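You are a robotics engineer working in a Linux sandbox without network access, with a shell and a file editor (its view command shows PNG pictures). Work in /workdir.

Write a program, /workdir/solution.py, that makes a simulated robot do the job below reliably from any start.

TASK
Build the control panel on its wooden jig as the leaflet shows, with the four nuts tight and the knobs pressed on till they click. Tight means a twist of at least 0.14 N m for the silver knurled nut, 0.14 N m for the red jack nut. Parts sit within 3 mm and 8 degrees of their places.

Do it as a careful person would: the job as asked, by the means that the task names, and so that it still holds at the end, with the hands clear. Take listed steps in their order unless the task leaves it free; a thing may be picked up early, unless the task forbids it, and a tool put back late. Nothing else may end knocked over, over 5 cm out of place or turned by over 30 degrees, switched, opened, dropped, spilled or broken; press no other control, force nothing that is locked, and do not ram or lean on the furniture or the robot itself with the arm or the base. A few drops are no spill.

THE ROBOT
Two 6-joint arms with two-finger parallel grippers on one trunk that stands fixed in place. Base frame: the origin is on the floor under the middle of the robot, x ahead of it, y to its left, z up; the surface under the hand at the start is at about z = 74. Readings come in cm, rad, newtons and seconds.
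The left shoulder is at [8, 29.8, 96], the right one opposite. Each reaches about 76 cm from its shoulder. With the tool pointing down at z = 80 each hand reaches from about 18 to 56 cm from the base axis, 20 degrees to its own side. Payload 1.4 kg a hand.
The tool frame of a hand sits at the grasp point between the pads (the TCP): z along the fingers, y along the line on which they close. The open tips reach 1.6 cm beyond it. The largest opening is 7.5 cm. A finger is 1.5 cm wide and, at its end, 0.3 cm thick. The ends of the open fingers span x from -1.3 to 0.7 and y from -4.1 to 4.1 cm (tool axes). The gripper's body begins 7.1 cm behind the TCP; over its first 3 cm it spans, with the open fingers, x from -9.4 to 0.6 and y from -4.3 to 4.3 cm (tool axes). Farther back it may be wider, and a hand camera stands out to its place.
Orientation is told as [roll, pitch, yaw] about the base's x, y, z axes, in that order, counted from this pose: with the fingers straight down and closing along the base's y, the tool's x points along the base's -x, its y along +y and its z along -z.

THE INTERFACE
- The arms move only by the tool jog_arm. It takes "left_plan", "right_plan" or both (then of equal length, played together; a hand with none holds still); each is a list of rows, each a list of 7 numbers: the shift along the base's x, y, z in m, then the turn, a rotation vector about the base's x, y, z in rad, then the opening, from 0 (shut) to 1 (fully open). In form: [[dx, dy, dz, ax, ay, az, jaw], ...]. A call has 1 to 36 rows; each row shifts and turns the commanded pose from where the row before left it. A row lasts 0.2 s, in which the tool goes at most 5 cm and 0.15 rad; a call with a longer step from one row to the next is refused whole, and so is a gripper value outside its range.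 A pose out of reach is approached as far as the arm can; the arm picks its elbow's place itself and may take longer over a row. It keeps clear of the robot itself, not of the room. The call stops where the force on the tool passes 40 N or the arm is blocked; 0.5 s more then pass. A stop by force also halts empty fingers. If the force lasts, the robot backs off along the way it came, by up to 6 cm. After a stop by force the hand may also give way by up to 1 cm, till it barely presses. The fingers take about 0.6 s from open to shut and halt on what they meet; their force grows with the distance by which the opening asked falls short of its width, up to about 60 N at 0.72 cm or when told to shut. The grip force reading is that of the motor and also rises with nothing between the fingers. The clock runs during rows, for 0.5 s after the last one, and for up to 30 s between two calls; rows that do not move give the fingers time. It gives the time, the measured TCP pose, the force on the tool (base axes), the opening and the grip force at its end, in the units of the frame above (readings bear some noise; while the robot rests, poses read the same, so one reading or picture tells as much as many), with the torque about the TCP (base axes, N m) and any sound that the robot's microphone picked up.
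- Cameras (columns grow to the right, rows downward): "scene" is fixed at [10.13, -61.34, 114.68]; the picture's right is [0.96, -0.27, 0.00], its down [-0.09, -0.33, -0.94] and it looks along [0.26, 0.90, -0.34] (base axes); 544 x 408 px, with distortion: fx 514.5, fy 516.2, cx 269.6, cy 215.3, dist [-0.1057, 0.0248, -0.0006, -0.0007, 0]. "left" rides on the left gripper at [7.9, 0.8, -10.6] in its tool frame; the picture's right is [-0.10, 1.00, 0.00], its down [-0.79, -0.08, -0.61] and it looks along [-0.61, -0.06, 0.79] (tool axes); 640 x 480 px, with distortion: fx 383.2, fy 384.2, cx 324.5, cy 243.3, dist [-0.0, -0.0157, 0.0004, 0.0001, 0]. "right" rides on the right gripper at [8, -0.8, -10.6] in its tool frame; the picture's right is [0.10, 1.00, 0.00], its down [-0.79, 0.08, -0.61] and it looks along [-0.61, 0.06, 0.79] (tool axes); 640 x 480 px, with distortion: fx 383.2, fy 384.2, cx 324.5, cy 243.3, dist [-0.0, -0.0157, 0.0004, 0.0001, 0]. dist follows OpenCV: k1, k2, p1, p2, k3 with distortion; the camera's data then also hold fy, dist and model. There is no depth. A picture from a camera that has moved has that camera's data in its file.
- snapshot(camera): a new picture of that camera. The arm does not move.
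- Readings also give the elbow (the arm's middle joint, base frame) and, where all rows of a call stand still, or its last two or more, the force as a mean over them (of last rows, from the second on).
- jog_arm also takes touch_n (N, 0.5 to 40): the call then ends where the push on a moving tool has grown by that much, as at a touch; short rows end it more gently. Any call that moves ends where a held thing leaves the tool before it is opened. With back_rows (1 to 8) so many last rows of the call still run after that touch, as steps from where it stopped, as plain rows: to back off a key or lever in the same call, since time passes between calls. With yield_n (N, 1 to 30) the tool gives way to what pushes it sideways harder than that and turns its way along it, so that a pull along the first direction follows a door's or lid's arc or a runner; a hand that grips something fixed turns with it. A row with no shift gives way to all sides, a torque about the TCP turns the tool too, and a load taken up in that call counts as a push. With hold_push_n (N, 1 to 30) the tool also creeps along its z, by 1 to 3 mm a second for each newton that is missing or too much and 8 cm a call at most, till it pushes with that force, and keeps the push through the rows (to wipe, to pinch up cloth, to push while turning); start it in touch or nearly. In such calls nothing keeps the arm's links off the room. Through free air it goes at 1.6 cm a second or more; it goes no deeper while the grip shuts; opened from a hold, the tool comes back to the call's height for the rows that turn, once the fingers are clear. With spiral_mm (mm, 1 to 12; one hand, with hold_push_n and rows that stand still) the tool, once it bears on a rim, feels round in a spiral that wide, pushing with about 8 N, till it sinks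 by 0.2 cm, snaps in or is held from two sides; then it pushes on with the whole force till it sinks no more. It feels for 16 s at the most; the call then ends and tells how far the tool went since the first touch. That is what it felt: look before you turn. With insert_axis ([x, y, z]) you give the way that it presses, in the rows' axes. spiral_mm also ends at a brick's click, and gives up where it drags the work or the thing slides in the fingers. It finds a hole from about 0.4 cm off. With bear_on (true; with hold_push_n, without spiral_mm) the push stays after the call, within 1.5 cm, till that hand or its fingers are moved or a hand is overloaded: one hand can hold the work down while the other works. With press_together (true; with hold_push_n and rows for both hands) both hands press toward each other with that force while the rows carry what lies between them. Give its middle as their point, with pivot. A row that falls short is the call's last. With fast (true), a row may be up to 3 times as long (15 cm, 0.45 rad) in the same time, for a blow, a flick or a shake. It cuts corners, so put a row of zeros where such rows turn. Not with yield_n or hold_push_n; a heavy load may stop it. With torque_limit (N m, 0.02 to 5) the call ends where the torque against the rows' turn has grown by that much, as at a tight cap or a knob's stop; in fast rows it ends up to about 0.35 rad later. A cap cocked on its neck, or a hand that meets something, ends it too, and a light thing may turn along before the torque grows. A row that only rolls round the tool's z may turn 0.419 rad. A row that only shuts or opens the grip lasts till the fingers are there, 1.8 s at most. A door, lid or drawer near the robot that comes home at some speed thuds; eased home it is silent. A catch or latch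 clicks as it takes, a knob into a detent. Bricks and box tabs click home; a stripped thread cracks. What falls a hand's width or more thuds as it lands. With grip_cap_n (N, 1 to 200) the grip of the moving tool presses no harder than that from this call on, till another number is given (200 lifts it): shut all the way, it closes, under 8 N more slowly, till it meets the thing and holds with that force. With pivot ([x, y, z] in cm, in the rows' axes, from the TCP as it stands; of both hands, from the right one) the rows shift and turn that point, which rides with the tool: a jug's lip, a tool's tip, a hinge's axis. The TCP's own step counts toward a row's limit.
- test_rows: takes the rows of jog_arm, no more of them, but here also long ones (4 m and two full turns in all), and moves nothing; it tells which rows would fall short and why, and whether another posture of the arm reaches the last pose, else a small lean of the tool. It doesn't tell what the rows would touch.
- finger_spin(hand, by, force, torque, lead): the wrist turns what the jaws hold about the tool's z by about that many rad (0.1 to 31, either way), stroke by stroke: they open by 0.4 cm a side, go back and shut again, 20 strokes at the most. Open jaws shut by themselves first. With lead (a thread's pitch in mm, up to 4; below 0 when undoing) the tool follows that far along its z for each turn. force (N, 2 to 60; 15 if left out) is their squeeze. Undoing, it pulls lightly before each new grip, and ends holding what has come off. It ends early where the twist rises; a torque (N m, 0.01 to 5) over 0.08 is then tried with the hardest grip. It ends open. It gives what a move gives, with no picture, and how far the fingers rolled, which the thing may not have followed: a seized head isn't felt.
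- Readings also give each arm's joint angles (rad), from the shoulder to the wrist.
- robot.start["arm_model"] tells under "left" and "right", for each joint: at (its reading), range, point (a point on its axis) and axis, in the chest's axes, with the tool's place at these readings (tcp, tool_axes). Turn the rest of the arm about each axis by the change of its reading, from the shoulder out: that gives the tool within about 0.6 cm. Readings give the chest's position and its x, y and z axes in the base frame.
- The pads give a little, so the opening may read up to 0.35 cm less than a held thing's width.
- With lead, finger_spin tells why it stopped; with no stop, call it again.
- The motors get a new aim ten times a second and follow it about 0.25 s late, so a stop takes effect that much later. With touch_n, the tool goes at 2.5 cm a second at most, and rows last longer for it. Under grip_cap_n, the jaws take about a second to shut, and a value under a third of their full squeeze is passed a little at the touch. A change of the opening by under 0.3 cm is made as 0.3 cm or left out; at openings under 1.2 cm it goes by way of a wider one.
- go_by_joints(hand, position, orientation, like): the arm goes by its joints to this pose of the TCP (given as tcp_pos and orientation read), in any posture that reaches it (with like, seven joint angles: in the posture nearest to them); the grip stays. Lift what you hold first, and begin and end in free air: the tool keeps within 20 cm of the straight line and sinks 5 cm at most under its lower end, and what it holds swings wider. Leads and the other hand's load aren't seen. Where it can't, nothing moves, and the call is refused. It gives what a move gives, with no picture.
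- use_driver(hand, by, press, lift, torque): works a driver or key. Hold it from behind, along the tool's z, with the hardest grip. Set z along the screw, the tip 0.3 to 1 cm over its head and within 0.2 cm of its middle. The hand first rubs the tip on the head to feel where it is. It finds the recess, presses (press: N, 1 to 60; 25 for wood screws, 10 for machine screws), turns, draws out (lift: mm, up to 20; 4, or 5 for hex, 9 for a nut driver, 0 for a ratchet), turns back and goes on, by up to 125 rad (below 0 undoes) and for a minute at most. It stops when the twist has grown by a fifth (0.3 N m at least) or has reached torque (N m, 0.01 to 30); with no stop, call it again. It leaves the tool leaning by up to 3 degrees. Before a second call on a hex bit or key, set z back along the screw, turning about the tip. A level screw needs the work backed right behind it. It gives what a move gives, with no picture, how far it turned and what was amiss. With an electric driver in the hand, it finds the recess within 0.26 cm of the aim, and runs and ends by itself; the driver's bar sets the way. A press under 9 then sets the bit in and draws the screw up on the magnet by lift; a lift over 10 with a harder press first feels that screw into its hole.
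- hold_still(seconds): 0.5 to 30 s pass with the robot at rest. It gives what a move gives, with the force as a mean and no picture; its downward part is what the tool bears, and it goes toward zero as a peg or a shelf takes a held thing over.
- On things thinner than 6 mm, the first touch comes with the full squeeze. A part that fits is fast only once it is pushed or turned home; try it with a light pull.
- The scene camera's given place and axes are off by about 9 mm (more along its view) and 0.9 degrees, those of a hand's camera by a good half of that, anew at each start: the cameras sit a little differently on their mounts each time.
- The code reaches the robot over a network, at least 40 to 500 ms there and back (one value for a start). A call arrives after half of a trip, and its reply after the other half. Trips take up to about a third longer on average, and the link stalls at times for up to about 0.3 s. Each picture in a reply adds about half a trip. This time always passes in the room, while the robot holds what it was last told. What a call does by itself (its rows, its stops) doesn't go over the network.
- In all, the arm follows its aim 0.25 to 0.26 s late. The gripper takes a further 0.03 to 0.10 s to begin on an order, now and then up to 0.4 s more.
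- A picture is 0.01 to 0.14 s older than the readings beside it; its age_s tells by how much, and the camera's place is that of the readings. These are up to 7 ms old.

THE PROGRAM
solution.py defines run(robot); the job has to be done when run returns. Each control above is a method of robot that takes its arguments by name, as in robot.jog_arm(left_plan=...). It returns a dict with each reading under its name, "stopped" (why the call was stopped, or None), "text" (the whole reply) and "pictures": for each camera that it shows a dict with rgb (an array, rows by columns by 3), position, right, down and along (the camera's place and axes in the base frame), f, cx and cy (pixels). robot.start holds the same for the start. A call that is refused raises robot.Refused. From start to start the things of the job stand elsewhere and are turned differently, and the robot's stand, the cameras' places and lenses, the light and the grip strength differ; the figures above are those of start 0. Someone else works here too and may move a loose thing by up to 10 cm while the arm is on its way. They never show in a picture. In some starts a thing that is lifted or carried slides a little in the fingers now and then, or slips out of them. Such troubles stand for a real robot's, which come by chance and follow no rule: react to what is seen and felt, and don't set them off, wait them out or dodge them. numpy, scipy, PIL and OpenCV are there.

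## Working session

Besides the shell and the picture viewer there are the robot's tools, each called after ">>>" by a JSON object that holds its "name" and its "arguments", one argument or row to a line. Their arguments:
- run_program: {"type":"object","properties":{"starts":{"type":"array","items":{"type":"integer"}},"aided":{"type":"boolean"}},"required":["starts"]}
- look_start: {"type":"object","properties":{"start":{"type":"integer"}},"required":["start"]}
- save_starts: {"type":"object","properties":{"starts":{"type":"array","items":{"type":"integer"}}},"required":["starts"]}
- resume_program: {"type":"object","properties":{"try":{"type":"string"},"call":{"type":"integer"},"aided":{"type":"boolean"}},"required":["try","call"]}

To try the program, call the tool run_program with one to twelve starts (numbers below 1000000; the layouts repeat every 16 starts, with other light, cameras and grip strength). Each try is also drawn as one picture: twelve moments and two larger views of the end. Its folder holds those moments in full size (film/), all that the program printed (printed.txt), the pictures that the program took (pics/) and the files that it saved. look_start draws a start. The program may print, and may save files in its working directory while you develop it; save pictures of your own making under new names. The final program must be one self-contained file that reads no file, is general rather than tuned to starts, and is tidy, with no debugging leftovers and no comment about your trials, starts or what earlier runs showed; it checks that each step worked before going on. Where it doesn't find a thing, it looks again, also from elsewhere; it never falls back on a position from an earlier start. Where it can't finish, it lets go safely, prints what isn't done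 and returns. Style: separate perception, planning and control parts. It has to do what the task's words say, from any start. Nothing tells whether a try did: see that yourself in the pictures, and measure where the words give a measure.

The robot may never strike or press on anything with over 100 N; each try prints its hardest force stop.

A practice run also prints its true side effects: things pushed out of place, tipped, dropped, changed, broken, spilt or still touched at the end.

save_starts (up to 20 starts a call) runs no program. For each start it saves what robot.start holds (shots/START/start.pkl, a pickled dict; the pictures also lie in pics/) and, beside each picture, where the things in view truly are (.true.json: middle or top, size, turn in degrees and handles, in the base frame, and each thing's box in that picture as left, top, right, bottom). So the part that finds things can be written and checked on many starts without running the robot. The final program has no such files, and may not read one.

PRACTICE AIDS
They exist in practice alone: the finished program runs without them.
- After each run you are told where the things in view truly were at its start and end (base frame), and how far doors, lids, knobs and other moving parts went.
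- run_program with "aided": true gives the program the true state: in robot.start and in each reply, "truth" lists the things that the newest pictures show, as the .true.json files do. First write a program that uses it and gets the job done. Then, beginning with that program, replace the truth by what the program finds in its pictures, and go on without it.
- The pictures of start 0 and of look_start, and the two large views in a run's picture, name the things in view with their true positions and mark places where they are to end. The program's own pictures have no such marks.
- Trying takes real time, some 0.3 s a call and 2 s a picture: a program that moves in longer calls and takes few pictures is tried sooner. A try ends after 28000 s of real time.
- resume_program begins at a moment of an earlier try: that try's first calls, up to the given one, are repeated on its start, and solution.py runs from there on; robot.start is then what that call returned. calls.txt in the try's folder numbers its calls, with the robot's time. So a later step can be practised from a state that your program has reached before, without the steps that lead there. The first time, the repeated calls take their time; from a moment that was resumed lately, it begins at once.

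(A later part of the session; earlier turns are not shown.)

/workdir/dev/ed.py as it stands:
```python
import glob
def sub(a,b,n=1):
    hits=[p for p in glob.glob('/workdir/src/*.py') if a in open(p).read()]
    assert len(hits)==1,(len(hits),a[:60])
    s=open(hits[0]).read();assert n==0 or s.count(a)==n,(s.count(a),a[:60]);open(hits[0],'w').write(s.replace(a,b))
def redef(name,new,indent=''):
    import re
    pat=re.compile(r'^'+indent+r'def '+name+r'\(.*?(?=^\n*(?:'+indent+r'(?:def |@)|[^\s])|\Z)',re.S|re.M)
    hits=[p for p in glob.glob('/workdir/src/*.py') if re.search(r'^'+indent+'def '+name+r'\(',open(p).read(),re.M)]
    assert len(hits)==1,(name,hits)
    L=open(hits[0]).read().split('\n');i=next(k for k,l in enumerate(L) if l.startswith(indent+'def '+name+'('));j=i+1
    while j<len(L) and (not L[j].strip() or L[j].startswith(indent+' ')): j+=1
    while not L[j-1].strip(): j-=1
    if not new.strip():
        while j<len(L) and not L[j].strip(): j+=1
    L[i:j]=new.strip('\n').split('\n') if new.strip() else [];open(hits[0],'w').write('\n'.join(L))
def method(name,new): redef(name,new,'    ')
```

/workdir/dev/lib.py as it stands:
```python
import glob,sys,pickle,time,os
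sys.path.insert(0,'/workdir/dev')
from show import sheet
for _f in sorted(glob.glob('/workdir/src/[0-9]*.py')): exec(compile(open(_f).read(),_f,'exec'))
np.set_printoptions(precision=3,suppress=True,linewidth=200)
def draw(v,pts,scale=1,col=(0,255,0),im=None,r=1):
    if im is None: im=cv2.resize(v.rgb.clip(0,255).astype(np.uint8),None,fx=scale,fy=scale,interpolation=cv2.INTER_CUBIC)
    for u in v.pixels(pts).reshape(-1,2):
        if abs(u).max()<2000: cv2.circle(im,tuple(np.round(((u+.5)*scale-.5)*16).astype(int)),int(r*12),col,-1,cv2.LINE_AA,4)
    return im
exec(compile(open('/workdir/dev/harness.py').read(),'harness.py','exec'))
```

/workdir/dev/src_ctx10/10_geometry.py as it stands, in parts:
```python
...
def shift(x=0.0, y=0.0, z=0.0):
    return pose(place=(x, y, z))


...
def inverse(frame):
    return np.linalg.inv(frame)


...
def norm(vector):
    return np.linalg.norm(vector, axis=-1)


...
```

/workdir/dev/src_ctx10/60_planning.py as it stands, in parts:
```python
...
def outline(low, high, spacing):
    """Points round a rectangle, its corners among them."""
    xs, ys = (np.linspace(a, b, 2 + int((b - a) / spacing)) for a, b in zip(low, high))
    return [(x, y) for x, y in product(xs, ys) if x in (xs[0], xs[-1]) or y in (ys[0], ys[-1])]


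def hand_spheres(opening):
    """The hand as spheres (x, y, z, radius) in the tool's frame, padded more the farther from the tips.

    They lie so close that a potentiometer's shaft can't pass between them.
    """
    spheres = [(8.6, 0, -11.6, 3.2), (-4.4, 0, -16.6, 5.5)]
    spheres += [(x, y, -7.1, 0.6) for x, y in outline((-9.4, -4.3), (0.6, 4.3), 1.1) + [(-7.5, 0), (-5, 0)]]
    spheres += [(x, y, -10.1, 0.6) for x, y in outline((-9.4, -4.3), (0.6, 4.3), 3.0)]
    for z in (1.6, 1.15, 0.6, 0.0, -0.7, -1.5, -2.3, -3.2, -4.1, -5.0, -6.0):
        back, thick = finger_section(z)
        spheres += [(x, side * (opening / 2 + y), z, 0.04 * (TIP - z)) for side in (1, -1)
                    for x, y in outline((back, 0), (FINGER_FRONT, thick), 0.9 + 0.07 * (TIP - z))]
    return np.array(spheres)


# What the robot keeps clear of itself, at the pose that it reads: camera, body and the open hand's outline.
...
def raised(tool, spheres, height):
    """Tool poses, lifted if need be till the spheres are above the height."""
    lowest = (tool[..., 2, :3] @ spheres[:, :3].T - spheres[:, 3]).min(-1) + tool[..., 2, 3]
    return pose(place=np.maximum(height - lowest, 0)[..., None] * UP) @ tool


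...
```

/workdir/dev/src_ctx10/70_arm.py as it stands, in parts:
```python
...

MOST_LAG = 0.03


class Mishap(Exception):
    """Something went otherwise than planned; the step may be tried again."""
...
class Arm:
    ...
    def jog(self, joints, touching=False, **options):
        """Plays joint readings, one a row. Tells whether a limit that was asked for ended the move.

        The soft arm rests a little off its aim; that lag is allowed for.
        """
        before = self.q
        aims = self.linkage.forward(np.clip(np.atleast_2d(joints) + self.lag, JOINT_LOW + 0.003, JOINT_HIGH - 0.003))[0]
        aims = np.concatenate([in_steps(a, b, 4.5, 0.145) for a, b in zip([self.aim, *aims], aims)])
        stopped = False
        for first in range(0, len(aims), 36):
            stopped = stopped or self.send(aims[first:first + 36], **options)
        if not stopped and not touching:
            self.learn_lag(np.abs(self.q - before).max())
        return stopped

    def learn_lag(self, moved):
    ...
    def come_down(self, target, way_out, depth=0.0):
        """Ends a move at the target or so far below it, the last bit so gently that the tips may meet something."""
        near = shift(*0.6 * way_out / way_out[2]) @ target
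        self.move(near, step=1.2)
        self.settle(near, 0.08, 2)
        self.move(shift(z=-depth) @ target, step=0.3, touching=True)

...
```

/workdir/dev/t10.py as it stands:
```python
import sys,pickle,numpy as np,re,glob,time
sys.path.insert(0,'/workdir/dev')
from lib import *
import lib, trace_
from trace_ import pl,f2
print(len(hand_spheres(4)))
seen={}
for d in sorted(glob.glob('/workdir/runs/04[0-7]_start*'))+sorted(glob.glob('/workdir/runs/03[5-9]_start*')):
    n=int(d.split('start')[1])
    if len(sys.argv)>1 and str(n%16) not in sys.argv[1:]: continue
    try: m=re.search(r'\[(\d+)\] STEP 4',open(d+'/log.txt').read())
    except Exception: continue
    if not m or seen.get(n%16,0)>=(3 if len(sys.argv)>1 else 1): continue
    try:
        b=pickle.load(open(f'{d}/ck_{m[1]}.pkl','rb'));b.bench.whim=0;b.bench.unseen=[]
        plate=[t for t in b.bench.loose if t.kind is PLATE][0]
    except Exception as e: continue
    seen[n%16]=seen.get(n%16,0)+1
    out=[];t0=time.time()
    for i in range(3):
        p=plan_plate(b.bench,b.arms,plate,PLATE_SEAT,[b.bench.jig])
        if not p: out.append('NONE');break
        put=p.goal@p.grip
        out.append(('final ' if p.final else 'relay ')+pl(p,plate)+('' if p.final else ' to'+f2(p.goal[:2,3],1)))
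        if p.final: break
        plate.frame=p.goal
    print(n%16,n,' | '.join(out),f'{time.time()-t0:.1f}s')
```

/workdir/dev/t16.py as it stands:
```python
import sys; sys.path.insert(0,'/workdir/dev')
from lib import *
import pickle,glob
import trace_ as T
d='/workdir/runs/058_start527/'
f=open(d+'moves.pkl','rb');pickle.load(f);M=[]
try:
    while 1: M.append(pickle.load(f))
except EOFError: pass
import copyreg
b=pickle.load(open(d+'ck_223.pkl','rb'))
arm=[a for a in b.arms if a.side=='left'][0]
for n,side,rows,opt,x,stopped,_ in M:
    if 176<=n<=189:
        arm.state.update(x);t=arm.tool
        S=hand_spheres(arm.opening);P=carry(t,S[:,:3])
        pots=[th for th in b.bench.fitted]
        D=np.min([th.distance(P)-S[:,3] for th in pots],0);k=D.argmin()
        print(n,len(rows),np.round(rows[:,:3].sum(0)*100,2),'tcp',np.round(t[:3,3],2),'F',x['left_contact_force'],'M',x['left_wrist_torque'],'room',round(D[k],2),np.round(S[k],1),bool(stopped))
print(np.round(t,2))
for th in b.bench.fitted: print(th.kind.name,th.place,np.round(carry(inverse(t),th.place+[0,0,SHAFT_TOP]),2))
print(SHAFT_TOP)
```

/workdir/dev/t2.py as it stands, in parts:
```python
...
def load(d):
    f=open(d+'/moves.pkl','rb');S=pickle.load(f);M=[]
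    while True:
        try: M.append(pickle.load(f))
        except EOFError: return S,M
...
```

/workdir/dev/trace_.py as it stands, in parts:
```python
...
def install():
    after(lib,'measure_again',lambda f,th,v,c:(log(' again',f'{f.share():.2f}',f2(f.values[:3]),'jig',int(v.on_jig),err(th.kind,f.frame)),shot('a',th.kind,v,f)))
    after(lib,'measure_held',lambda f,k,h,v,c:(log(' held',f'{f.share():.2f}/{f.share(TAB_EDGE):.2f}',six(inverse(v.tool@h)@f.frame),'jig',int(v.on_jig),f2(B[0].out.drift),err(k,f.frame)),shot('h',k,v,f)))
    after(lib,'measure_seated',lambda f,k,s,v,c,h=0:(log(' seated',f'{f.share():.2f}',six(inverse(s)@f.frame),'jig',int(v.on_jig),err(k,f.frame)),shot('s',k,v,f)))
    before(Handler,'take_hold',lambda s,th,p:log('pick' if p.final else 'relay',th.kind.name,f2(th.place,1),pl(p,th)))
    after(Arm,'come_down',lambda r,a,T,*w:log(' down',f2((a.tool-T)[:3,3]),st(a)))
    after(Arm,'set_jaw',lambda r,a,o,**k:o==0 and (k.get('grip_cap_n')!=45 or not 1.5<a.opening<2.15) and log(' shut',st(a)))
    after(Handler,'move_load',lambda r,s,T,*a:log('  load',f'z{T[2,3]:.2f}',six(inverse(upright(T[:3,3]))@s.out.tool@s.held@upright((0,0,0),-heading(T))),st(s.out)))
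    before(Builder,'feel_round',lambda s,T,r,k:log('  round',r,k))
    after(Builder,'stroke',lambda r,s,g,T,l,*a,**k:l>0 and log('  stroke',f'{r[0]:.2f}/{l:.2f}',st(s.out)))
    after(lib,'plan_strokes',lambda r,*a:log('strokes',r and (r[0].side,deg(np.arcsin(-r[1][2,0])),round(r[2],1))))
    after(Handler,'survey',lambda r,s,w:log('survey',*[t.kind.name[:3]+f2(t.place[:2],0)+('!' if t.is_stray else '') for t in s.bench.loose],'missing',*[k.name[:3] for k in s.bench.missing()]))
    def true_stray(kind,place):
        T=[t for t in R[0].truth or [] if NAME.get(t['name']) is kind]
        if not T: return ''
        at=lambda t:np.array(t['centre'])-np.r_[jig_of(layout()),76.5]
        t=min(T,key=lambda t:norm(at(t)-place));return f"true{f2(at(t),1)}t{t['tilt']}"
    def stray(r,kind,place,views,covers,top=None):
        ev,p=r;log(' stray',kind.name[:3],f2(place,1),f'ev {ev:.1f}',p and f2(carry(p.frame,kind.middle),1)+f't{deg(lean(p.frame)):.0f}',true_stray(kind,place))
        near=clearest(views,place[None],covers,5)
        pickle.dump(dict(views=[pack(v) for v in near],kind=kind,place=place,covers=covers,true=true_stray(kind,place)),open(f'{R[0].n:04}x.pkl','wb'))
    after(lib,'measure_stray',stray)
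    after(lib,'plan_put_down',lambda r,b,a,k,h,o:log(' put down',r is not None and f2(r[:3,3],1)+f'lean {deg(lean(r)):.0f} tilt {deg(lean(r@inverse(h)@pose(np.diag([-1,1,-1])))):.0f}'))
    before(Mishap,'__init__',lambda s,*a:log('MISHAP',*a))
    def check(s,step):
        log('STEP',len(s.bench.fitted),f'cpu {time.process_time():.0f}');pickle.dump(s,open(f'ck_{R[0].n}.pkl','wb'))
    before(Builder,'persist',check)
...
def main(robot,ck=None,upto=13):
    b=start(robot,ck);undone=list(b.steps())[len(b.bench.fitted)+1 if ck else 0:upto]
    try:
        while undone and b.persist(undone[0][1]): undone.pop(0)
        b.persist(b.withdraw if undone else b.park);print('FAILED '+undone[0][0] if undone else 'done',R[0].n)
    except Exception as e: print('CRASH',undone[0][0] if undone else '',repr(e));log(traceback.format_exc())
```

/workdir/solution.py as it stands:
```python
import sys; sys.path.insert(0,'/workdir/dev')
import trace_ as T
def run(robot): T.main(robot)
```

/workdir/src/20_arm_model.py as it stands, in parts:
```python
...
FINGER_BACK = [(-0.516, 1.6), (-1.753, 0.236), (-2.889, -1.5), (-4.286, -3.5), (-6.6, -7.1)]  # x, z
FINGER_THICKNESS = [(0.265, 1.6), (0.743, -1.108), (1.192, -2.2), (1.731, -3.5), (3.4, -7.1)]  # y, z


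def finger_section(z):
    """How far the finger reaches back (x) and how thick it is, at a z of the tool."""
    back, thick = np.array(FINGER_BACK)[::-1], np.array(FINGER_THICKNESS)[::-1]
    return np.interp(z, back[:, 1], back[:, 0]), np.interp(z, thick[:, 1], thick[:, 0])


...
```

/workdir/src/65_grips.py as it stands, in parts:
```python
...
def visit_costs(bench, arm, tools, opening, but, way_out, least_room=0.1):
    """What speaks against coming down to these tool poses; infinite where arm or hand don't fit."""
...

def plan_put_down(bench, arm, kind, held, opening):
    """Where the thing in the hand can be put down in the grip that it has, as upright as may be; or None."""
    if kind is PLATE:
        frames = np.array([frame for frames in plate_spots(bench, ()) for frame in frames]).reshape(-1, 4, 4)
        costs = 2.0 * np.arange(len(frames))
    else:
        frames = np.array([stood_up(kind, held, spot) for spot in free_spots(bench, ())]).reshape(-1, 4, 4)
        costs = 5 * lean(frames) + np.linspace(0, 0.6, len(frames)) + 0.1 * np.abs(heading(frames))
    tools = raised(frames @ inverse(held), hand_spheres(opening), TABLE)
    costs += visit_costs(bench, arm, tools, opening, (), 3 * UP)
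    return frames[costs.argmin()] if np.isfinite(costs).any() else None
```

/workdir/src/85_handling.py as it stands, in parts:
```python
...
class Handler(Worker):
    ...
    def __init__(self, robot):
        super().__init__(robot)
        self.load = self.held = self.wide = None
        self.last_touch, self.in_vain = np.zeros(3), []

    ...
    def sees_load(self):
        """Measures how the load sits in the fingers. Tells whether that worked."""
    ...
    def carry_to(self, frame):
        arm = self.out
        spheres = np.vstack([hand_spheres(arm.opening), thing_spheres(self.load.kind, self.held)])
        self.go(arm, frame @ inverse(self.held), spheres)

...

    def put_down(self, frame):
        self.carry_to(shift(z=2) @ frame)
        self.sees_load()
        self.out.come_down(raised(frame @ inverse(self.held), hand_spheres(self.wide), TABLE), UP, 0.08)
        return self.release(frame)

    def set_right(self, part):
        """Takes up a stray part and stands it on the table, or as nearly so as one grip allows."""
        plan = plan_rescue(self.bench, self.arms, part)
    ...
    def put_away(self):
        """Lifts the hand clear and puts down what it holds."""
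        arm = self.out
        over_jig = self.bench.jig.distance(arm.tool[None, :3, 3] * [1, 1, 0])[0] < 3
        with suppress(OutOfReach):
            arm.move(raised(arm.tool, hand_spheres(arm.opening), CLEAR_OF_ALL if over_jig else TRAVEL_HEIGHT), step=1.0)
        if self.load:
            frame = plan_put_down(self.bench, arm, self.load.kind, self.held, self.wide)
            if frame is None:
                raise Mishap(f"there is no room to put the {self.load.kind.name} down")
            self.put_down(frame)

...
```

```bash
cd /workdir && awk -F'[][]' '$2>=355 && $2<=372' runs/048_start464/log.txt | cut -c1-170; cp -r src dev/src_ctx11; cat > dev/e58.py <<'EOF'
import sys; sys.path.insert(0,'/workdir/dev')
from ed import *
sub("""(3.4, -7.1)]  # y, z
""","""(3.4, -7.1)]  # y, z
FINGER_SPUR = [(run - 9.6, 0.05 * run ** 2 + 0.24 * run - 5.15) for run in np.linspace(0, 6.4, 9)]  # x, z
""")
sub("""                    for x, y in outline((back, 0), (FINGER_FRONT, thick), 0.9 + 0.07 * (TIP - z))]
""","""                    for x, y in outline((back, 0), (FINGER_FRONT, thick), 0.9 + 0.07 * (TIP - z))]
    spheres += [(x, side * (opening / 2 + part * finger_section(z)[1]), z, 0.05 * (TIP - z))
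                for x, z in FINGER_SPUR for side in (1, -1) for part in (0.15, 0.5, 0.85)]
""")
sub("MOST_LAG = 0.03\n","MOST_LAG = 0.03\nBUMP = 20  # newtons; in free air the joints' friction stays below that\n")
sub("""        if not stopped and not touching:
            self.learn_lag""","""        if not stopped and not touching:
            if norm(self.force) > BUMP:
                raise Mishap(f"the {self.side} hand has met something")
            self.learn_lag""")
sub("def plan_put_down(bench, arm, kind, held, opening):","def plan_put_down(bench, arm, kind, held, opening, shunned):")
sub("""    costs += visit_costs(bench, arm, tools, opening, (), 3 * UP)
""","""    costs += visit_costs(bench, arm, tools, opening, (), 3 * UP)
    costs += sum(30 * (norm(frames[:, :3, 3] - place) < 3) for place in shunned)
""")
sub("self.last_touch, self.in_vain = np.zeros(3), []","self.last_touch, self.in_vain, self.blocked = np.zeros(3), [], []")
sub("""    def put_down(self, frame):
        self.carry_to(shift(z=2) @ frame)
        self.sees_load()
        self.out.come_down(raised(frame @ inverse(self.held), hand_spheres(self.wide), TABLE), UP, 0.08)
""","""    def put_down(self, frame):
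        \"\"\"The place counts as blocked till the load has got there.\"\"\"
        self.blocked.append(frame[:3, 3])
        self.carry_to(shift(z=2) @ frame)
        self.sees_load()
        self.out.come_down(raised(frame @ inverse(self.held), hand_spheres(self.wide), TABLE), UP, 0.08)
        self.blocked.clear()
""")
sub("self.load.kind, self.held, self.wide)","self.load.kind, self.held, self.wide, self.blocked)")
EOF
python dev/e58.py && sed -i "s/lambda r,b,a,k,h,o:log(' put down'/lambda r,b,a,k,h,o,*w:log(' put down'/" dev/trace_.py && sed -i "s#for d in sorted(glob.glob('/workdir/runs/04\[0-7\]_start\*'))#for d in sorted(glob.glob('/workdir/runs/05[08]_start*'))[::-1]+sorted(glob.glob('/workdir/runs/04[0-8]_start*'))#" dev/t10.py && python dev/t16.py | head -11 | cut -c1-200 && timeout 560 python dev/t10.py
```

```text
[355]  down (0.03 0.03 0.07) F(0 1 1) M-0.01 o2.74
[356]  shut F(-1 0 0) M0.02 o1.89
[357]  put down (5.1 -13.7 -1.6)lean 65 tilt 45
[359]  held 0.62/0.69 (-0.09 0.06 0.01)(-0 0 -2) jig 1 (0.03 -0.12 0.03) err(-0.5 -0.1 1.1)40
[363]  down (0.46 -0.44 0.78) F(-7 5 20) M0.06 o1.87
176 3 [-0.24 -0.1  -0.76] tcp [-14.3    6.81  -0.06] F [0.9, 0.7, 3.7] M [0.04, -0.03, 0.02] room 1.74 [-9.6 -3.3 -5.2  0.3] False
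177 1 [0. 0. 0.] tcp [-14.51   6.77  -0.08] F [-1.3, 0.5, 2.5] M [0.0, -0.03, -0.04] room 1.83 [-9.6 -2.9 -5.2  0.3] False
178 5 [1.87 0.81 4.58] tcp [-12.39   7.45   4.19] F [-0.2, -0.3, -1.9] M [-0.05, -0.04, 0.04] room 2.74 [-9.6 -2.9 -5.2  0.3] False
180 6 [ 2.78 -7.63 -2.06] tcp [-9.51 -0.06  2.66] F [-0.5, 0.5, 6.1] M [0.07, -0.84, -0.01] room -0.28 [-8.8 -2.  -4.9  0.3] False
182 2 [-0.09  0.01 -1.78] tcp [-9.81  0.17  2.12] F [1.6, 1.4, 29.0] M [-0.12, -3.15, 0.06] room -0.45 [-9.6  2.  -5.2  0.3] False
183 1 [ 0.22 -0.24 -1.34] tcp [-9.67  0.03  2.74] F [3.3, -0.1, 16.7] M [0.0, -1.81, -0.07] room -0.28 [-9.6  2.  -5.2  0.3] True
184 1 [0.01 0.01 0.71] tcp [-9.61  0.01  2.84] F [2.7, -1.7, 6.7] M [0.02, -0.89, -0.11] room -0.22 [-9.6 -2.  -5.2  0.3] False
185 4 [ 0.05 -0.06 -0.67] tcp [-9.62  0.04  2.61] F [-0.7, 1.9, 13.3] M [-0.27, -1.51, 0.06] room -0.26 [-9.6  2.  -5.2  0.3] False
187 2 [-0.02 -0.06 -1.57] tcp [-9.9   0.19  2.12] F [2.6, 1.6, 30.9] M [-0.46, -3.43, 0.26] room -0.53 [-9.6  2.  -5.2  0.3] False
188 1 [ 0.32 -0.28 -1.34] tcp [-9.76  0.06  2.69] F [3.3, -0.2, 16.5] M [-0.08, -1.79, -0.03] room -0.39 [-9.6  2.  -5.2  0.3] True
189 1 [0.01 0.01 0.77] tcp [-9.71  0.02  2.79] F [2.6, -0.7, 4.8] M [0.02, -0.7, -0.03] room -0.33 [-9.6  2.  -5.2  0.3] False
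336
15 527 relay left cost 3.1 yaw 10 tilt -22 out(1.7 0.7 4.5) to(3.0 16.0) | final left cost 1.2 yaw -30 tilt 0 out(0.0 0.0 4.5) 8.9s
8 520 relay left cost 1.3 yaw -171 tilt -1 out(0.0 0.0 4.5) to(-10.3 0.0) | final right cost 2.7 yaw 90 tilt -10 out(0.0 0.0 4.5) 2.5s
7 519 relay left cost 3.3 yaw 179 tilt -18 out(0.0 0.0 4.5) to(-11.2 0.0) | final right cost 1.6 yaw 90 tilt -10 out(0.0 0.0 4.5) 2.9s
3 515 relay right cost 1.5 yaw 5 tilt 3 out(0.0 0.0 4.5) to(-10.3 0.0) | final right cost 0.9 yaw 90 tilt 0 out(0.0 0.0 4.5) 2.0s
0 512 relay right cost 1.4 yaw 4 tilt -8 out(0.0 0.0 4.5) to(8.0 -6.0) | final left cost 1.2 yaw -90 tilt 0 out(0.0 0.0 4.5) 6.8s
14 494 final left cost 2.8 yaw -89 tilt 20 out(0.0 0.0 4.5) 0.2s
13 493 final left cost 1.1 yaw -94 tilt 0 out(0.0 0.0 4.5) 0.2s
11 491 final right cost 1.1 yaw 86 tilt -1 out(0.0 0.0 4.5) 0.2s
10 490 final left cost 0.9 yaw -90 tilt -0 out(0.0 0.0 4.5) 0.2s
9 489 final right cost 1.3 yaw 88 tilt -0 out(0.0 0.0 4.5) 0.2s
6 486 final left cost 1.6 yaw -90 tilt 10 out(0.0 0.0 4.5) 0.2s
4 484 final right cost 0.8 yaw 90 tilt -0 out(0.0 0.0 4.5) 0.2s
1 481 final left cost 0.8 yaw -91 tilt -0 out(0.0 0.0 4.5) 0.2s
2 402 final left cost 0.9 yaw -90 tilt -0 out(0.0 0.0 4.5) 0.2s
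5 405 final right cost 1.3 yaw 126 tilt 4 out(0.0 0.0 4.5) 0.2s
12 412 final left cost 0.9 yaw -94 tilt -0 out(0.0 0.0 4.5) 0.2s
```

```bash
cd /workdir && awk -F'[][]' '$2>=158 && $2<=300' runs/058_start512/log.txt | cut -c1-150; grep -A12 "pick plate" runs/0[345]*/log.txt | grep "pick plate" | awk '{print $1,$4,$5,$6}' | grep -e '-2\.[23])' | head -20
```

```text
[159]  down (-0.00 0.01 -0.02) F(-0 -0 0) M-0.04 o4.09
[160]  shut F(2 1 2) M0.00 o0.00
[161]  shut F(2 2 2) M0.00 o0.00
[166]  down (-0.02 0.00 -0.04) F(-1 -0 4) M0.04 o4.16
[167]  shut F(0 -1 2) M0.01 o0.00
[168]  shut F(0 -1 3) M-0.03 o0.00
[169] MISHAP the fingers missed the plate
[178]  seated 0.90 (-0.00 0.00 0.19)(0 -0 0) jig 1 err(0.0 0.0 0.2)0
[178]  seated 0.90 (0.01 -0.00 0.02)(0 -0 0) jig 1 err(0.0 -0.0 0.0)0
[178]  seated 0.90 (0.02 -0.00 0.02)(0 -0 0) jig 1 err(0.0 -0.0 0.0)0
[178]  seated 0.91 (0.02 -0.03 0.23)(-0 -1 0) jig 1 err(-0.1 -0.0 0.2)0
[178]  seated 0.91 (0.04 -0.03 -0.01)(0 -0 -0) jig 1 err(-0.0 -0.0 -0.0)-0
[178]  seated 0.90 (0.03 -0.03 -0.01)(0 -0 -0) jig 1 err(-0.1 -0.0 -0.0)-0
[178]  seated 0.87 (-0.02 0.06 0.30)(0 -1 0) jig 1 err(-0.0 0.1 0.3)0
[178]  seated 0.84 (-0.02 -0.09 0.10)(-0 -0 -0) jig 1 err(-0.0 -0.1 0.1)-0
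[178]  seated 0.85 (0.09 -0.05 0.25)(0 -0 -0) jig 1 err(0.1 -0.1 0.2)-0
[178]  seated 0.85 (-0.08 0.03 0.13)(-0 -1 0) jig 1 err(0.0 0.0 0.2)0
[178]  seated 0.82 (-0.06 0.00 -0.05)(0 -1 0) jig 1 err(0.1 0.0 0.0)0
[178]  seated 0.91 (0.02 0.01 0.22)(-0 -1 0) jig 1 err(0.1 0.0 0.3)0
[182]  seated 0.23 (0.01 -0.00 0.35)(-2 0 -1) jig 1 err(8.8 7.6 3.1)6
[185]  seated 0.23 (-0.06 -0.01 0.63)(-2 0 -1) jig 1 err(8.7 7.6 3.3)6
[187]  seated 0.27 (0.06 -0.05 0.62)(-2 -1 -1) jig 1 err(8.9 7.5 3.3)6
[213] survey pla(-8 -8) sil(-14 -13) sil(12 -2) sil(-1 -18) kno(12 3) kno(15 16) kno(-10 14) red(10 -21) missing
[213] relay plate (-7.9 -7.6 -1.6) right cost 5.4 yaw -7 tilt -6 out(0.0 0.0 4.5)
[216]  again 0.95 (0.02 -0.03 -0.06) jig 1 err(0.0 -0.0 0.0)1
[218]  down (0.04 -0.01 -0.07) F(-0 1 0) M-0.02 o4.16
[219]  shut F(-0 0 1) M-0.01 o3.30
[221]  held 0.85/0.00 (0.09 -0.00 -0.01)(-0 0 -0) jig 1 (0.03 0.01 -0.04) err(-0.0 -0.1 0.0)0
[223]  held 0.83/0.00 (0.02 0.01 -0.02)(-0 -0 -0) jig 1 (-0.04 -0.04 -0.01) err(0.0 -0.0 0.1)-0
[225]  down (0.06 -0.09 0.08) F(-2 -1 2) M0.00 o3.30
[227] pick plate (11.0 -10.0 -2.3) left cost 1.5 yaw -60 tilt 0 out(0.0 0.0 4.5)
[230]  again 0.99 (0.07 -0.18 0.07) jig 0 err(0.2 -0.1 0.1)-0
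[232]  down (0.06 -0.12 0.04) F(1 -3 3) M-0.01 o4.80
[233]  shut F(-2 1 1) M0.02 o3.56
[235]  held 0.82/0.00 (-0.00 -0.03 0.05)(-0 0 -0) jig 0 (0.00 0.00 0.00) err(0.1 -0.1 0.1)-0
[238]  held 0.85/0.00 (-0.01 0.02 -0.03)(-0 -1 -0) jig 1 (0.02 -0.02 -0.00) err(0.0 0.1 -0.0)-0
[243]   load z2.50 (-0.02 0.10 0.04)(0 0 -0) F(0 1 -1) M0.00 o3.56
[245]  held 0.90/0.00 (0.00 0.00 -0.00)(0 0 -0) jig 1 (-0.07 0.03 -0.09) err(-0.0 -0.0 -0.1)-0
[250]   load z0.92 (0.04 -0.05 0.22)(0 0 0) F(-1 0 3) M-0.03 o3.56
[253]  seated 0.90 (0.09 -0.07 0.35)(-3 1 0) jig 1 err(-0.0 0.0 -0.1)0
[255]  seated 0.92 (0.10 -0.09 0.32)(-3 1 0) jig 1 err(-0.0 0.0 -0.1)0
[258]  seated 0.97 (0.05 -0.08 0.28)(-2 1 -0) jig 1 err(-0.0 0.0 -0.1)-0
[260]  seated 0.93 (0.10 -0.06 0.36)(-2 -0 0) jig 1 err(-0.0 0.0 -0.0)0
[260] MISHAP the plate isn't at its place
[269]  seated 0.53 (0.02 -0.00 0.20)(1 -0 2) jig 1 err(-0.1 -0.0 0.2)2
[269]  seated 0.46 (0.06 -0.03 0.00)(1 0 -0) jig 1 err(-0.0 -0.0 0.0)-0
[269]  seated 0.47 (-0.01 -0.05 0.28)(2 1 -1) jig 1 err(-0.1 -0.1 0.3)-1
[269]  seated 0.56 (0.05 0.03 0.26)(1 -1 2) jig 1 err(-0.0 0.0 0.3)2
[269]  seated 0.51 (0.04 -0.01 0.02)(0 0 0) jig 1 err(-0.0 -0.0 0.0)0
[269]  seated 0.54 (0.00 -0.00 0.20)(3 -0 -3) jig 1 err(-0.1 -0.0 0.2)-3
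[269]  seated 0.51 (0.01 0.01 0.27)(-0 -1 0) jig 1 err(-0.1 0.0 0.3)0
[269]  seated 0.49 (0.03 0.02 0.15)(1 -0 -0) jig 1 err(-0.1 0.0 0.2)-0
[269]  seated 0.45 (-0.01 -0.01 0.19)(2 -0 -5) jig 1 err(-0.1 -0.0 0.2)-5
[269]  seated 0.50 (-0.08 0.03 0.17)(-1 -0 0) jig 1 err(0.0 0.0 0.2)0
[269]  seated 0.49 (-0.04 0.04 0.18)(-1 -1 -0) jig 1 err(0.1 0.0 0.2)-0
[269]  seated 0.41 (-0.02 0.02 -0.03)(0 -1 -0) jig 1 err(0.1 0.0 0.0)-0
[272]  seated 0.93 (0.11 -0.09 0.36)(-3 3 0) jig 1 err(0.0 0.0 -0.0)-0
[275]  seated 0.98 (0.07 -0.09 0.33)(-2 0 0) jig 1 err(-0.0 0.0 -0.1)0
[277]  seated 0.93 (0.12 -0.03 0.24)(-2 0 0) jig 1 err(0.0 0.1 -0.2)0
runs/036_start309/log.txt:[220] (-10.2 -14.3 -2.3)
runs/058_start512/log.txt:[227] (11.0 -10.0 -2.3)
```

```bash
cd /workdir && cat > dev/sol_plate.py <<'EOF'
import sys; sys.path.insert(0,'/workdir/dev')
import trace_ as T
def run(robot): T.main(robot,upto=6)
EOF
cp dev/sol_plate.py solution.py
```

```text
(no output)
```

>>> {"name": "run_program", "arguments": {
  "starts": [543,559,575,544,560,576],
  "aided": true
}}

```text
start 543: the program ran to its end; ended at 459 s after 237 calls; force stops 0; side effects: none; picture: runs/059_start543/film.png
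truly, at the start (base frame, cm): large volume potentiometer middle [26.6, 16.2, 75.8], turned 27.0 degrees; large volume potentiometer middle [34.8, 18.0, 75.8], turned -22.0 degrees; blue tone potentiometer middle [18.9, 24.6, 75.8], turned 140.0 degrees; black jack socket middle [45.4, 13.2, 75.0], turned 140.0 degrees; tapered control panel middle [18.9, 11.7, 74.9], turned -80.0 degrees; silver knurled nut middle [35.0, -13.1, 74.4], turned -174.0 degrees; silver knurled nut middle [27.3, 0.0, 74.4], turned 28.0 degrees; silver knurled nut middle [27.1, 9.8, 74.4], turned 132.0 degrees; red jack nut middle [39.9, 9.7, 74.4], turned 133.0 degrees; black skirted knob middle [44.0, -10.5, 74.9], turned -76.0 degrees; black skirted knob middle [41.7, -3.7, 74.9], turned 47.0 degrees; black skirted knob middle [32.1, -7.7, 74.9], turned -84.0 degrees; steel pole piece middle [31.0, -23.0, 75.8], turned -90.0 degrees; steel pole piece middle [35.0, -23.0, 75.8], turned -90.0 degrees; steel pole piece middle [27.0, -23.0, 75.8], turned -90.0 degrees; steel pole piece middle [39.0, -23.0, 75.8], turned -90.0 degrees
truly, at the end (base frame, cm): large volume potentiometer middle [33.4, 7.1, 77.7], turned -90.0 degrees; large volume potentiometer middle [33.4, 11.6, 77.7], turned -90.0 degrees; blue tone potentiometer middle [33.4, 2.8, 77.7], turned -91.0 degrees; black jack socket middle [33.3, -1.6, 76.9], turned -90.0 degrees; tapered control panel middle [33.9, 4.9, 77.4], turned -90.0 degrees; silver knurled nut middle [35.0, -13.1, 74.4], turned -174.0 degrees; silver knurled nut middle [27.3, 0.0, 74.4], turned 28.0 degrees; silver knurled nut middle [27.1, 9.8, 74.4], turned 132.0 degrees; red jack nut middle [39.9, 9.7, 74.4], turned 133.0 degrees; black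 skirted knob middle [44.0, -10.5, 74.9], turned -76.0 degrees; black skirted knob middle [41.7, -3.7, 74.9], turned 47.0 degrees; black skirted knob middle [32.1, -7.7, 74.9], turned -84.0 degrees; green pickup base middle [21.3, -40.5, 76.2], turned -90.0 degrees; short spreader middle [36.0, 50.8, 76.4], turned 0.0 degrees; steel pole piece middle [27.0, -27.0, 75.8], turned -90.0 degrees; steel pole piece middle [31.0, -27.0, 75.8], turned -90.0 degrees
Mishap: stopped in row 17 (left hand): the held thing left the tool; the commanded pose is now the measured one
done 237

start 559: the program ran to its end; ended at 372 s after 208 calls; force stops 0; side effects: none; picture: runs/059_start559/film.png
truly, at the start (base frame, cm): large volume potentiometer middle [26.6, 16.2, 75.8], turned 27.0 degrees; large volume potentiometer middle [34.8, 18.0, 75.8], turned -22.0 degrees; black jack socket middle [45.4, 13.2, 75.0], turned 140.0 degrees; tapered control panel middle [18.9, 11.7, 74.9], turned -80.0 degrees; silver knurled nut middle [35.0, -13.1, 74.4], turned -174.0 degrees; silver knurled nut middle [27.3, 0.0, 74.4], turned 28.0 degrees; silver knurled nut middle [27.1, 9.8, 74.4], turned 132.0 degrees; red jack nut middle [39.9, 9.7, 74.4], turned 133.0 degrees; black skirted knob middle [44.0, -10.5, 74.9], turned -76.0 degrees; black skirted knob middle [41.7, -3.7, 74.9], turned 47.0 degrees; black skirted knob middle [32.1, -7.7, 74.9], turned -84.0 degrees; steel pole piece middle [31.0, -23.0, 75.8], turned -90.0 degrees; steel pole piece middle [35.0, -23.0, 75.8], turned -90.0 degrees; steel pole piece middle [27.0, -23.0, 75.8], turned -90.0 degrees; steel pole piece middle [39.0, -23.0, 75.8], turned -90.0 degrees; steel pole piece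 middle [31.0, -27.0, 75.8], turned -90.0 degrees
truly, at the end (base frame, cm): large volume potentiometer middle [33.4, 7.2, 77.7], turned -90.0 degrees; large volume potentiometer middle [33.4, 11.6, 77.7], turned -90.0 degrees; blue tone potentiometer middle [33.5, 2.7, 77.7], turned -90.0 degrees; black jack socket middle [33.3, -1.6, 76.9], turned -90.0 degrees; tapered control panel middle [34.0, 4.9, 77.4], turned -90.0 degrees; silver knurled nut middle [35.0, -13.1, 74.4], turned -174.0 degrees; silver knurled nut middle [27.3, 0.0, 74.4], turned 28.0 degrees; silver knurled nut middle [27.1, 9.8, 74.4], turned 132.0 degrees; red jack nut middle [39.9, 9.7, 74.4], turned 133.0 degrees; black skirted knob middle [44.0, -10.5, 74.9], turned -76.0 degrees; black skirted knob middle [41.7, -3.7, 74.9], turned 47.0 degrees; black skirted knob middle [32.1, -7.7, 74.9], turned -84.0 degrees; green pickup base middle [21.3, -40.5, 76.2], turned -90.0 degrees; steel pole piece middle [27.0, -27.0, 75.8], turned -90.0 degrees; steel pole piece middle [31.0, -27.0, 75.8], turned -90.0 degrees; grey bar magnet middle [27.5, -56.5, 74.4], turned -90.0 degrees
done 208

start 575: the program ran to its end; ended at 362 s after 209 calls; force stops 0; side effects: none; picture: runs/059_start575/film.png
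truly, at the start (base frame, cm): large volume potentiometer middle [26.6, 16.2, 75.8], turned 27.0 degrees; large volume potentiometer middle [34.8, 18.0, 75.8], turned -22.0 degrees; black jack socket middle [45.4, 13.2, 75.0], turned 140.0 degrees; tapered control panel middle [18.9, 11.7, 74.9], turned -80.0 degrees; silver knurled nut middle [35.0, -13.1, 74.4], turned -174.0 degrees; silver knurled nut middle [27.3, 0.0, 74.4], turned 28.0 degrees; silver knurled nut middle [27.1, 9.8, 74.4], turned 132.0 degrees; red jack nut middle [39.9, 9.7, 74.4], turned 133.0 degrees; black skirted knob middle [44.0, -10.5, 74.9], turned -76.0 degrees; black skirted knob middle [41.7, -3.7, 74.9], turned 47.0 degrees; black skirted knob middle [32.1, -7.7, 74.9], turned -84.0 degrees; steel pole piece middle [27.0, -23.0, 75.8], turned -90.0 degrees; steel pole piece middle [31.0, -23.0, 75.8], turned -90.0 degrees; steel pole piece middle [35.0, -23.0, 75.8], turned -90.0 degrees; steel pole piece middle [39.0, -23.0, 75.8], turned -90.0 degrees; steel pole piece middle [27.0, -27.0, 75.8], turned -90.0 degrees
truly, at the end (base frame, cm): large volume potentiometer middle [33.4, 7.3, 77.7], turned -90.0 degrees; large volume potentiometer middle [33.5, 11.7, 77.7], turned -90.0 degrees; blue tone potentiometer middle [33.4, 2.9, 77.7], turned -90.0 degrees; black jack socket middle [33.4, -1.5, 76.9], turned -89.0 degrees; tapered control panel middle [34.0, 5.1, 77.4], turned -90.0 degrees; silver knurled nut middle [35.0, -13.1, 74.4], turned -174.0 degrees; silver knurled nut middle [27.3, 0.0, 74.4], turned 28.0 degrees; silver knurled nut middle [27.1, 9.8, 74.4], turned 132.0 degrees; red jack nut middle [39.9, 9.7, 74.4], turned 133.0 degrees; black skirted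 knob middle [44.0, -10.5, 74.9], turned -76.0 degrees; black skirted knob middle [41.7, -3.7, 74.9], turned 47.0 degrees; black skirted knob middle [32.1, -7.7, 74.9], turned -84.0 degrees; green pickup base middle [21.3, -40.5, 76.2], turned -90.0 degrees; steel pole piece middle [27.0, -27.0, 75.8], turned -90.0 degrees; steel pole piece middle [31.0, -27.0, 75.8], turned -90.0 degrees; grey bar magnet middle [27.5, -56.5, 74.4], turned -90.0 degrees
done 209

start 544: the program ran to its end; ended at 396 s after 206 calls; force stops 0; side effects: none; picture: runs/059_start544/film.png
truly, at the start (base frame, cm): large volume potentiometer middle [27.7, 30.6, 75.8], turned -83.0 degrees; large volume potentiometer middle [32.5, 23.9, 75.8], turned -105.0 degrees; blue tone potentiometer middle [38.5, 29.6, 75.8], turned 72.0 degrees; black jack socket middle [41.3, 18.3, 75.0], turned 94.0 degrees; tapered control panel middle [25.3, 2.1, 74.8], turned -86.0 degrees; silver knurled nut middle [44.9, 7.7, 74.4], turned -10.0 degrees; silver knurled nut middle [32.4, -7.6, 74.4], turned -179.0 degrees; silver knurled nut middle [19.3, -3.0, 74.4], turned 29.0 degrees; black skirted knob middle [44.6, 12.7, 74.9], turned 166.0 degrees; black skirted knob middle [23.5, 23.9, 74.9], turned -32.0 degrees; black skirted knob middle [47.7, 26.2, 74.9], turned -9.0 degrees; steel pole piece middle [27.0, -18.0, 75.8], turned -90.0 degrees; steel pole piece middle [31.0, -18.0, 75.8], turned -90.0 degrees; steel pole piece middle [35.0, -18.0, 75.8], turned -90.0 degrees; steel pole piece middle [39.0, -18.0, 75.8], turned -90.0 degrees; steel pole piece middle [27.0, -22.0, 75.8], turned -90.0 degrees
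truly, at the end (base frame, cm): large volume potentiometer middle [33.4, 12.2, 77.7], turned -90.0 degrees; large volume potentiometer middle [33.4, 16.6, 77.7], turned -90.0 degrees; blue tone potentiometer middle [33.4, 7.8, 77.7], turned -90.0 degrees; black jack socket middle [33.3, 3.4, 76.9], turned -90.0 degrees; tapered control panel middle [34.0, 9.9, 77.4], turned -90.0 degrees; silver knurled nut middle [44.9, 7.7, 74.4], turned -10.0 degrees; silver knurled nut middle [32.4, -7.6, 74.4], turned -179.0 degrees; silver knurled nut middle [19.3, -3.0, 74.4], turned 29.0 degrees; red jack nut middle [42.7, -10.7, 74.4], turned -179.0 degrees; black skirted knob middle [44.6, 12.7, 74.9], turned 166.0 degrees; black skirted knob middle [23.5, 23.9, 74.9], turned -32.0 degrees; black skirted knob middle [47.7, 26.2, 74.9], turned -9.0 degrees; green pickup base middle [21.3, -35.5, 76.2], turned -90.0 degrees; grey bar magnet middle [27.5, -51.5, 74.4], turned -90.0 degrees; grey bar magnet middle [22.5, -51.5, 74.4], turned -90.0 degrees; wound coil middle [34.0, -52.0, 74.7], turned -90.0 degrees
done 206

start 560: the program ran to its end; ended at 3012 s after 860 calls; force stops 0; side effects: none; picture: runs/059_start560/film.png
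truly, at the start (base frame, cm): large volume potentiometer middle [27.7, 30.6, 75.8], turned -83.0 degrees; large volume potentiometer middle [32.5, 23.9, 75.8], turned -105.0 degrees; blue tone potentiometer middle [38.5, 29.6, 75.8], turned 72.0 degrees; black jack socket middle [41.3, 18.3, 75.0], turned 94.0 degrees; tapered control panel middle [25.3, 2.1, 74.8], turned -86.0 degrees; silver knurled nut middle [44.9, 7.7, 74.4], turned -10.0 degrees; silver knurled nut middle [32.4, -7.6, 74.4], turned -179.0 degrees; silver knurled nut middle [19.3, -3.0, 74.4], turned 29.0 degrees; black skirted knob middle [44.6, 12.7, 74.9], turned 166.0 degrees; black skirted knob middle [23.5, 23.9, 74.9], turned -32.0 degrees; black skirted knob middle [47.7, 26.2, 74.9], turned -9.0 degrees; steel pole piece middle [27.0, -18.0, 75.8], turned -90.0 degrees; steel pole piece middle [31.0, -18.0, 75.8], turned -90.0 degrees; steel pole piece middle [35.0, -18.0, 75.8], turned -90.0 degrees; short spreader middle [36.0, 55.8, 76.4], turned 0.0 degrees; steel pole piece middle [39.0, -18.0, 75.8], turned -90.0 degrees
truly, at the end (base frame, cm): large volume potentiometer middle [33.5, 12.2, 77.7], turned -90.0 degrees; large volume potentiometer middle [33.5, 16.6, 77.7], turned -90.0 degrees; blue tone potentiometer middle [33.4, 7.8, 77.7], turned -90.0 degrees; black jack socket middle [38.5, 12.1, 74.6], turned -166.0 degrees; tapered control panel middle [25.3, 2.1, 74.8], turned -86.0 degrees; silver knurled nut middle [44.9, 7.7, 74.4], turned -10.0 degrees; silver knurled nut middle [32.4, -7.6, 74.4], turned -179.0 degrees; silver knurled nut middle [19.3, -3.0, 74.4], turned 29.0 degrees; red jack nut middle [42.7, -10.7, 74.4], turned -179.0 degrees; black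 skirted knob middle [44.6, 12.7, 74.9], turned 166.0 degrees; black skirted knob middle [23.5, 23.9, 74.9], turned -32.0 degrees; black skirted knob middle [47.7, 26.2, 74.9], turned -9.0 degrees; green pickup base middle [21.3, -35.5, 76.2], turned -90.0 degrees; grey bar magnet middle [27.5, -51.5, 74.4], turned -90.0 degrees; grey bar magnet middle [22.5, -51.5, 74.4], turned -90.0 degrees; wound coil middle [34.0, -52.0, 74.7], turned -90.0 degrees
Mishap: stopped in row 16 (left hand): the held thing left the tool; the commanded pose is now the measured one
Mishap: the fallen jack socket can't be reached
Mishap: the fallen jack socket can't be reached
Mishap: the fallen jack socket can't be reached
Mishap: the fallen jack socket can't be reached
Mishap: the fallen jack socket can't be reached
Mishap: the fallen jack socket can't be reached
Mishap: the fallen jack socket can't be reached
Mishap: the fallen jack socket can't be reached
FAILED jack socket in pocket 4 860

start 576: the program ran to its end; ended at 610 s after 260 calls; force stops 0; side effects: none; picture: runs/059_start576/film.png
truly, at the start (base frame, cm): large volume potentiometer middle [27.7, 30.6, 75.8], turned -83.0 degrees; large volume potentiometer middle [32.5, 23.9, 75.8], turned -105.0 degrees; blue tone potentiometer middle [38.4, 29.6, 75.8], turned 72.0 degrees; black jack socket middle [41.3, 18.3, 75.0], turned 94.0 degrees; tapered control panel middle [25.3, 2.1, 74.8], turned -86.0 degrees; silver knurled nut middle [44.8, 7.8, 74.4], turned -10.0 degrees; silver knurled nut middle [32.4, -7.6, 74.4], turned -179.0 degrees; silver knurled nut middle [19.3, -3.0, 74.4], turned 29.0 degrees; red jack nut middle [42.7, -10.7, 74.4], turned -178.0 degrees; black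 skirted knob middle [44.6, 12.7, 74.9], turned 166.0 degrees; black skirted knob middle [23.5, 23.9, 74.9], turned -32.0 degrees; black skirted knob middle [47.7, 26.2, 74.9], turned -9.0 degrees; steel pole piece middle [27.0, -18.0, 75.8], turned -90.0 degrees; steel pole piece middle [31.0, -18.0, 75.8], turned -90.0 degrees; steel pole piece middle [35.0, -18.0, 75.8], turned -90.0 degrees; short spreader middle [36.0, 55.8, 76.4], turned 0.0 degrees
truly, at the end (base frame, cm): large volume potentiometer middle [33.5, 12.2, 77.7], turned -90.0 degrees; large volume potentiometer middle [33.4, 16.6, 77.7], turned -90.0 degrees; blue tone potentiometer middle [33.4, 7.8, 77.7], turned -90.0 degrees; black jack socket middle [33.4, 3.4, 76.9], turned -89.0 degrees; tapered control panel middle [34.0, 10.0, 77.4], turned -90.0 degrees; silver knurled nut middle [44.8, 7.8, 74.4], turned -10.0 degrees; silver knurled nut middle [32.4, -7.6, 74.4], turned -179.0 degrees; silver knurled nut middle [19.3, -3.0, 74.4], turned 29.0 degrees; red jack nut middle [42.7, -10.7, 74.4], turned -178.0 degrees; black skirted knob middle [44.6, 12.7, 74.9], turned 166.0 degrees; black skirted knob middle [23.5, 23.9, 74.9], turned -32.0 degrees; black skirted knob middle [47.7, 26.2, 74.9], turned -9.0 degrees; green pickup base middle [21.3, -35.5, 76.2], turned -90.0 degrees; grey bar magnet middle [27.5, -51.5, 74.4], turned -90.0 degrees; grey bar magnet middle [22.5, -51.5, 74.4], turned -90.0 degrees; wound coil middle [34.0, -52.0, 74.7], turned -90.0 degrees
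Mishap: the fingers missed the plate
done 260
```

```bash
cd /workdir && sed -n '/STEP 3/,$p' runs/059_start560/log.txt | grep -v seated | cut -c1-170 | head -30; ls runs/059_start560/*x.pkl | head -3; grep -n "^JIG_HALF\|^JIG_CORNER\|^POCKETS\|^TAB\b\|^POT\b" -A1 src/30_things.py
```

```text
[134] STEP 3 cpu 17
[134] pick jack socket (7.5 8.2 -2.5) left cost 1.2 yaw 64 tilt 0 out(0.0 0.0 4.5)
[136]  again 0.87 (0.03 0.01 0.01) jig 1 err(-0.0 -0.0 0.1)-0
[139]  down (-0.08 -0.01 -0.02) F(0 1 1) M0.01 o3.16
[140]  shut F(0 0 0) M0.02 o1.87
[142]  held 0.83/0.62 (-0.02 -0.01 0.00)(-0 0 -1) jig 1 (-0.02 -0.03 -0.02) err(-0.0 0.0 0.0)-1
[143] STOP stopped in row 16 (left hand): the held thing left the tool; the commanded pose is now the measured one
[143] MISHAP stopped in row 16 (left hand): the held thing left the tool; the commanded pose is now the measured one
[221]  stray jac (5.3 2.3 -1.2) ev 1.3 (5.5 1.3 -1.8)t126 true(5.4 2.1 -1.9)t140
[228]  stray jac (15.8 -19.7 -1.4) ev 0.0 None true(5.4 2.1 -1.9)t140
[235]  stray jac (4.1 8.3 -0.4) ev 0.0 None true(5.4 2.1 -1.9)t140
[244]  stray jac (-15.6 -19.7 -1.0) ev 0.0 None true(5.4 2.1 -1.9)t140
[253]  stray jac (0.3 -1.7 2.0) ev 0.0 None true(5.4 2.1 -1.9)t140
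[253] survey pla(-8 -8) sil(-14 -13) sil(12 -2) sil(-1 -18) kno(12 3) kno(-10 14) kno(15 16) red(10 -21) jac(5 2)! missing
[253] MISHAP the fallen jack socket can't be reached
[336]  stray jac (5.6 2.2 -1.6) ev 4.1 (5.2 2.6 -1.3)t138 true(5.4 2.1 -1.9)t140
[336] survey pla(-8 -8) sil(12 -2) sil(-14 -13) sil(-1 -18) kno(12 3) kno(15 16) kno(-10 14) red(10 -21) jac(5 2)! missing
[336] MISHAP the fallen jack socket can't be reached
[408]  stray jac (-16.4 21.0 -1.0) ev 0.8 (-15.9 23.1 -0.8)t157 true(5.4 2.1 -1.9)t140
[408]  stray jac (-16.2 23.2 -1.0) ev 1.2 (-15.9 21.3 -1.1)t146 true(5.4 2.1 -1.9)t140
[416]  stray jac (5.6 2.5 -1.6) ev 3.7 (5.2 2.6 -1.4)t140 true(5.4 2.1 -1.9)t140
[416] survey pla(-8 -8) sil(12 -2) sil(-1 -18) sil(-14 -13) kno(12 3) kno(-10 14) kno(15 16) red(10 -21) jac(5 2)! missing
[416] MISHAP the fallen jack socket can't be reached
[498]  stray jac (3.5 10.2 -0.6) ev 0.0 None true(5.4 2.1 -1.9)t140
[504]  stray jac (14.7 16.3 0.2) ev 0.0 None true(5.4 2.1 -1.9)t140
[510]  stray jac (5.2 2.6 -1.6) ev 3.3 (5.2 2.6 -1.4)t140 true(5.4 2.1 -1.9)t140
[510] survey pla(-8 -8) sil(12 -2) sil(-14 -13) sil(-1 -18) kno(15 16) kno(12 3) kno(-10 14) red(10 -21) jac(5 2)! missing
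[510] MISHAP the fallen jack socket can't be reached
[587]  stray jac (5.5 1.9 -1.4) ev 3.9 (5.2 2.6 -1.3)t138 true(5.4 2.1 -1.9)t140
[587] survey pla(-8 -8) sil(12 -2) sil(-1 -18) sil(-14 -13) kno(-10 14) red(10 -21) kno(12 3) kno(15 16) jac(5 2)! missing
runs/059_start560/0221x.pkl
runs/059_start560/0228x.pkl
runs/059_start560/0235x.pkl
6:JIG_HALF = np.array([3.9, 10.0])
7:JIG_CORNER = 0.52
8-POCKET_DEPTH, SHAFT_TOP = 0.6, 3.0
9:POCKETS = np.array([[0.896, y, -POCKET_DEPTH] for y in (6.6, 2.2, -2.2, -6.6)])
10-POCKET_RADII = (1.266, 1.266, 1.266, 1.068)
--
88:TAB = (Solid(0, 0.1, 0.31, (0.6, 0.8), (-1.45, 0)), Solid(0, 0.3, 0.43, (0.35, 0.7), (-2.0, 0)))
89:POT = dict(solids=(Solid(1.2, 0, 1.4), Solid(0.435, 1.4, 2.0), Solid(0.3, 2.0, 3.55)) + TAB,
90-           rings=((1.2, 0.1), (1.2, 1.4), (0.435, 1.4), (0.435, 2.0), (0.21, 3.6)),
```

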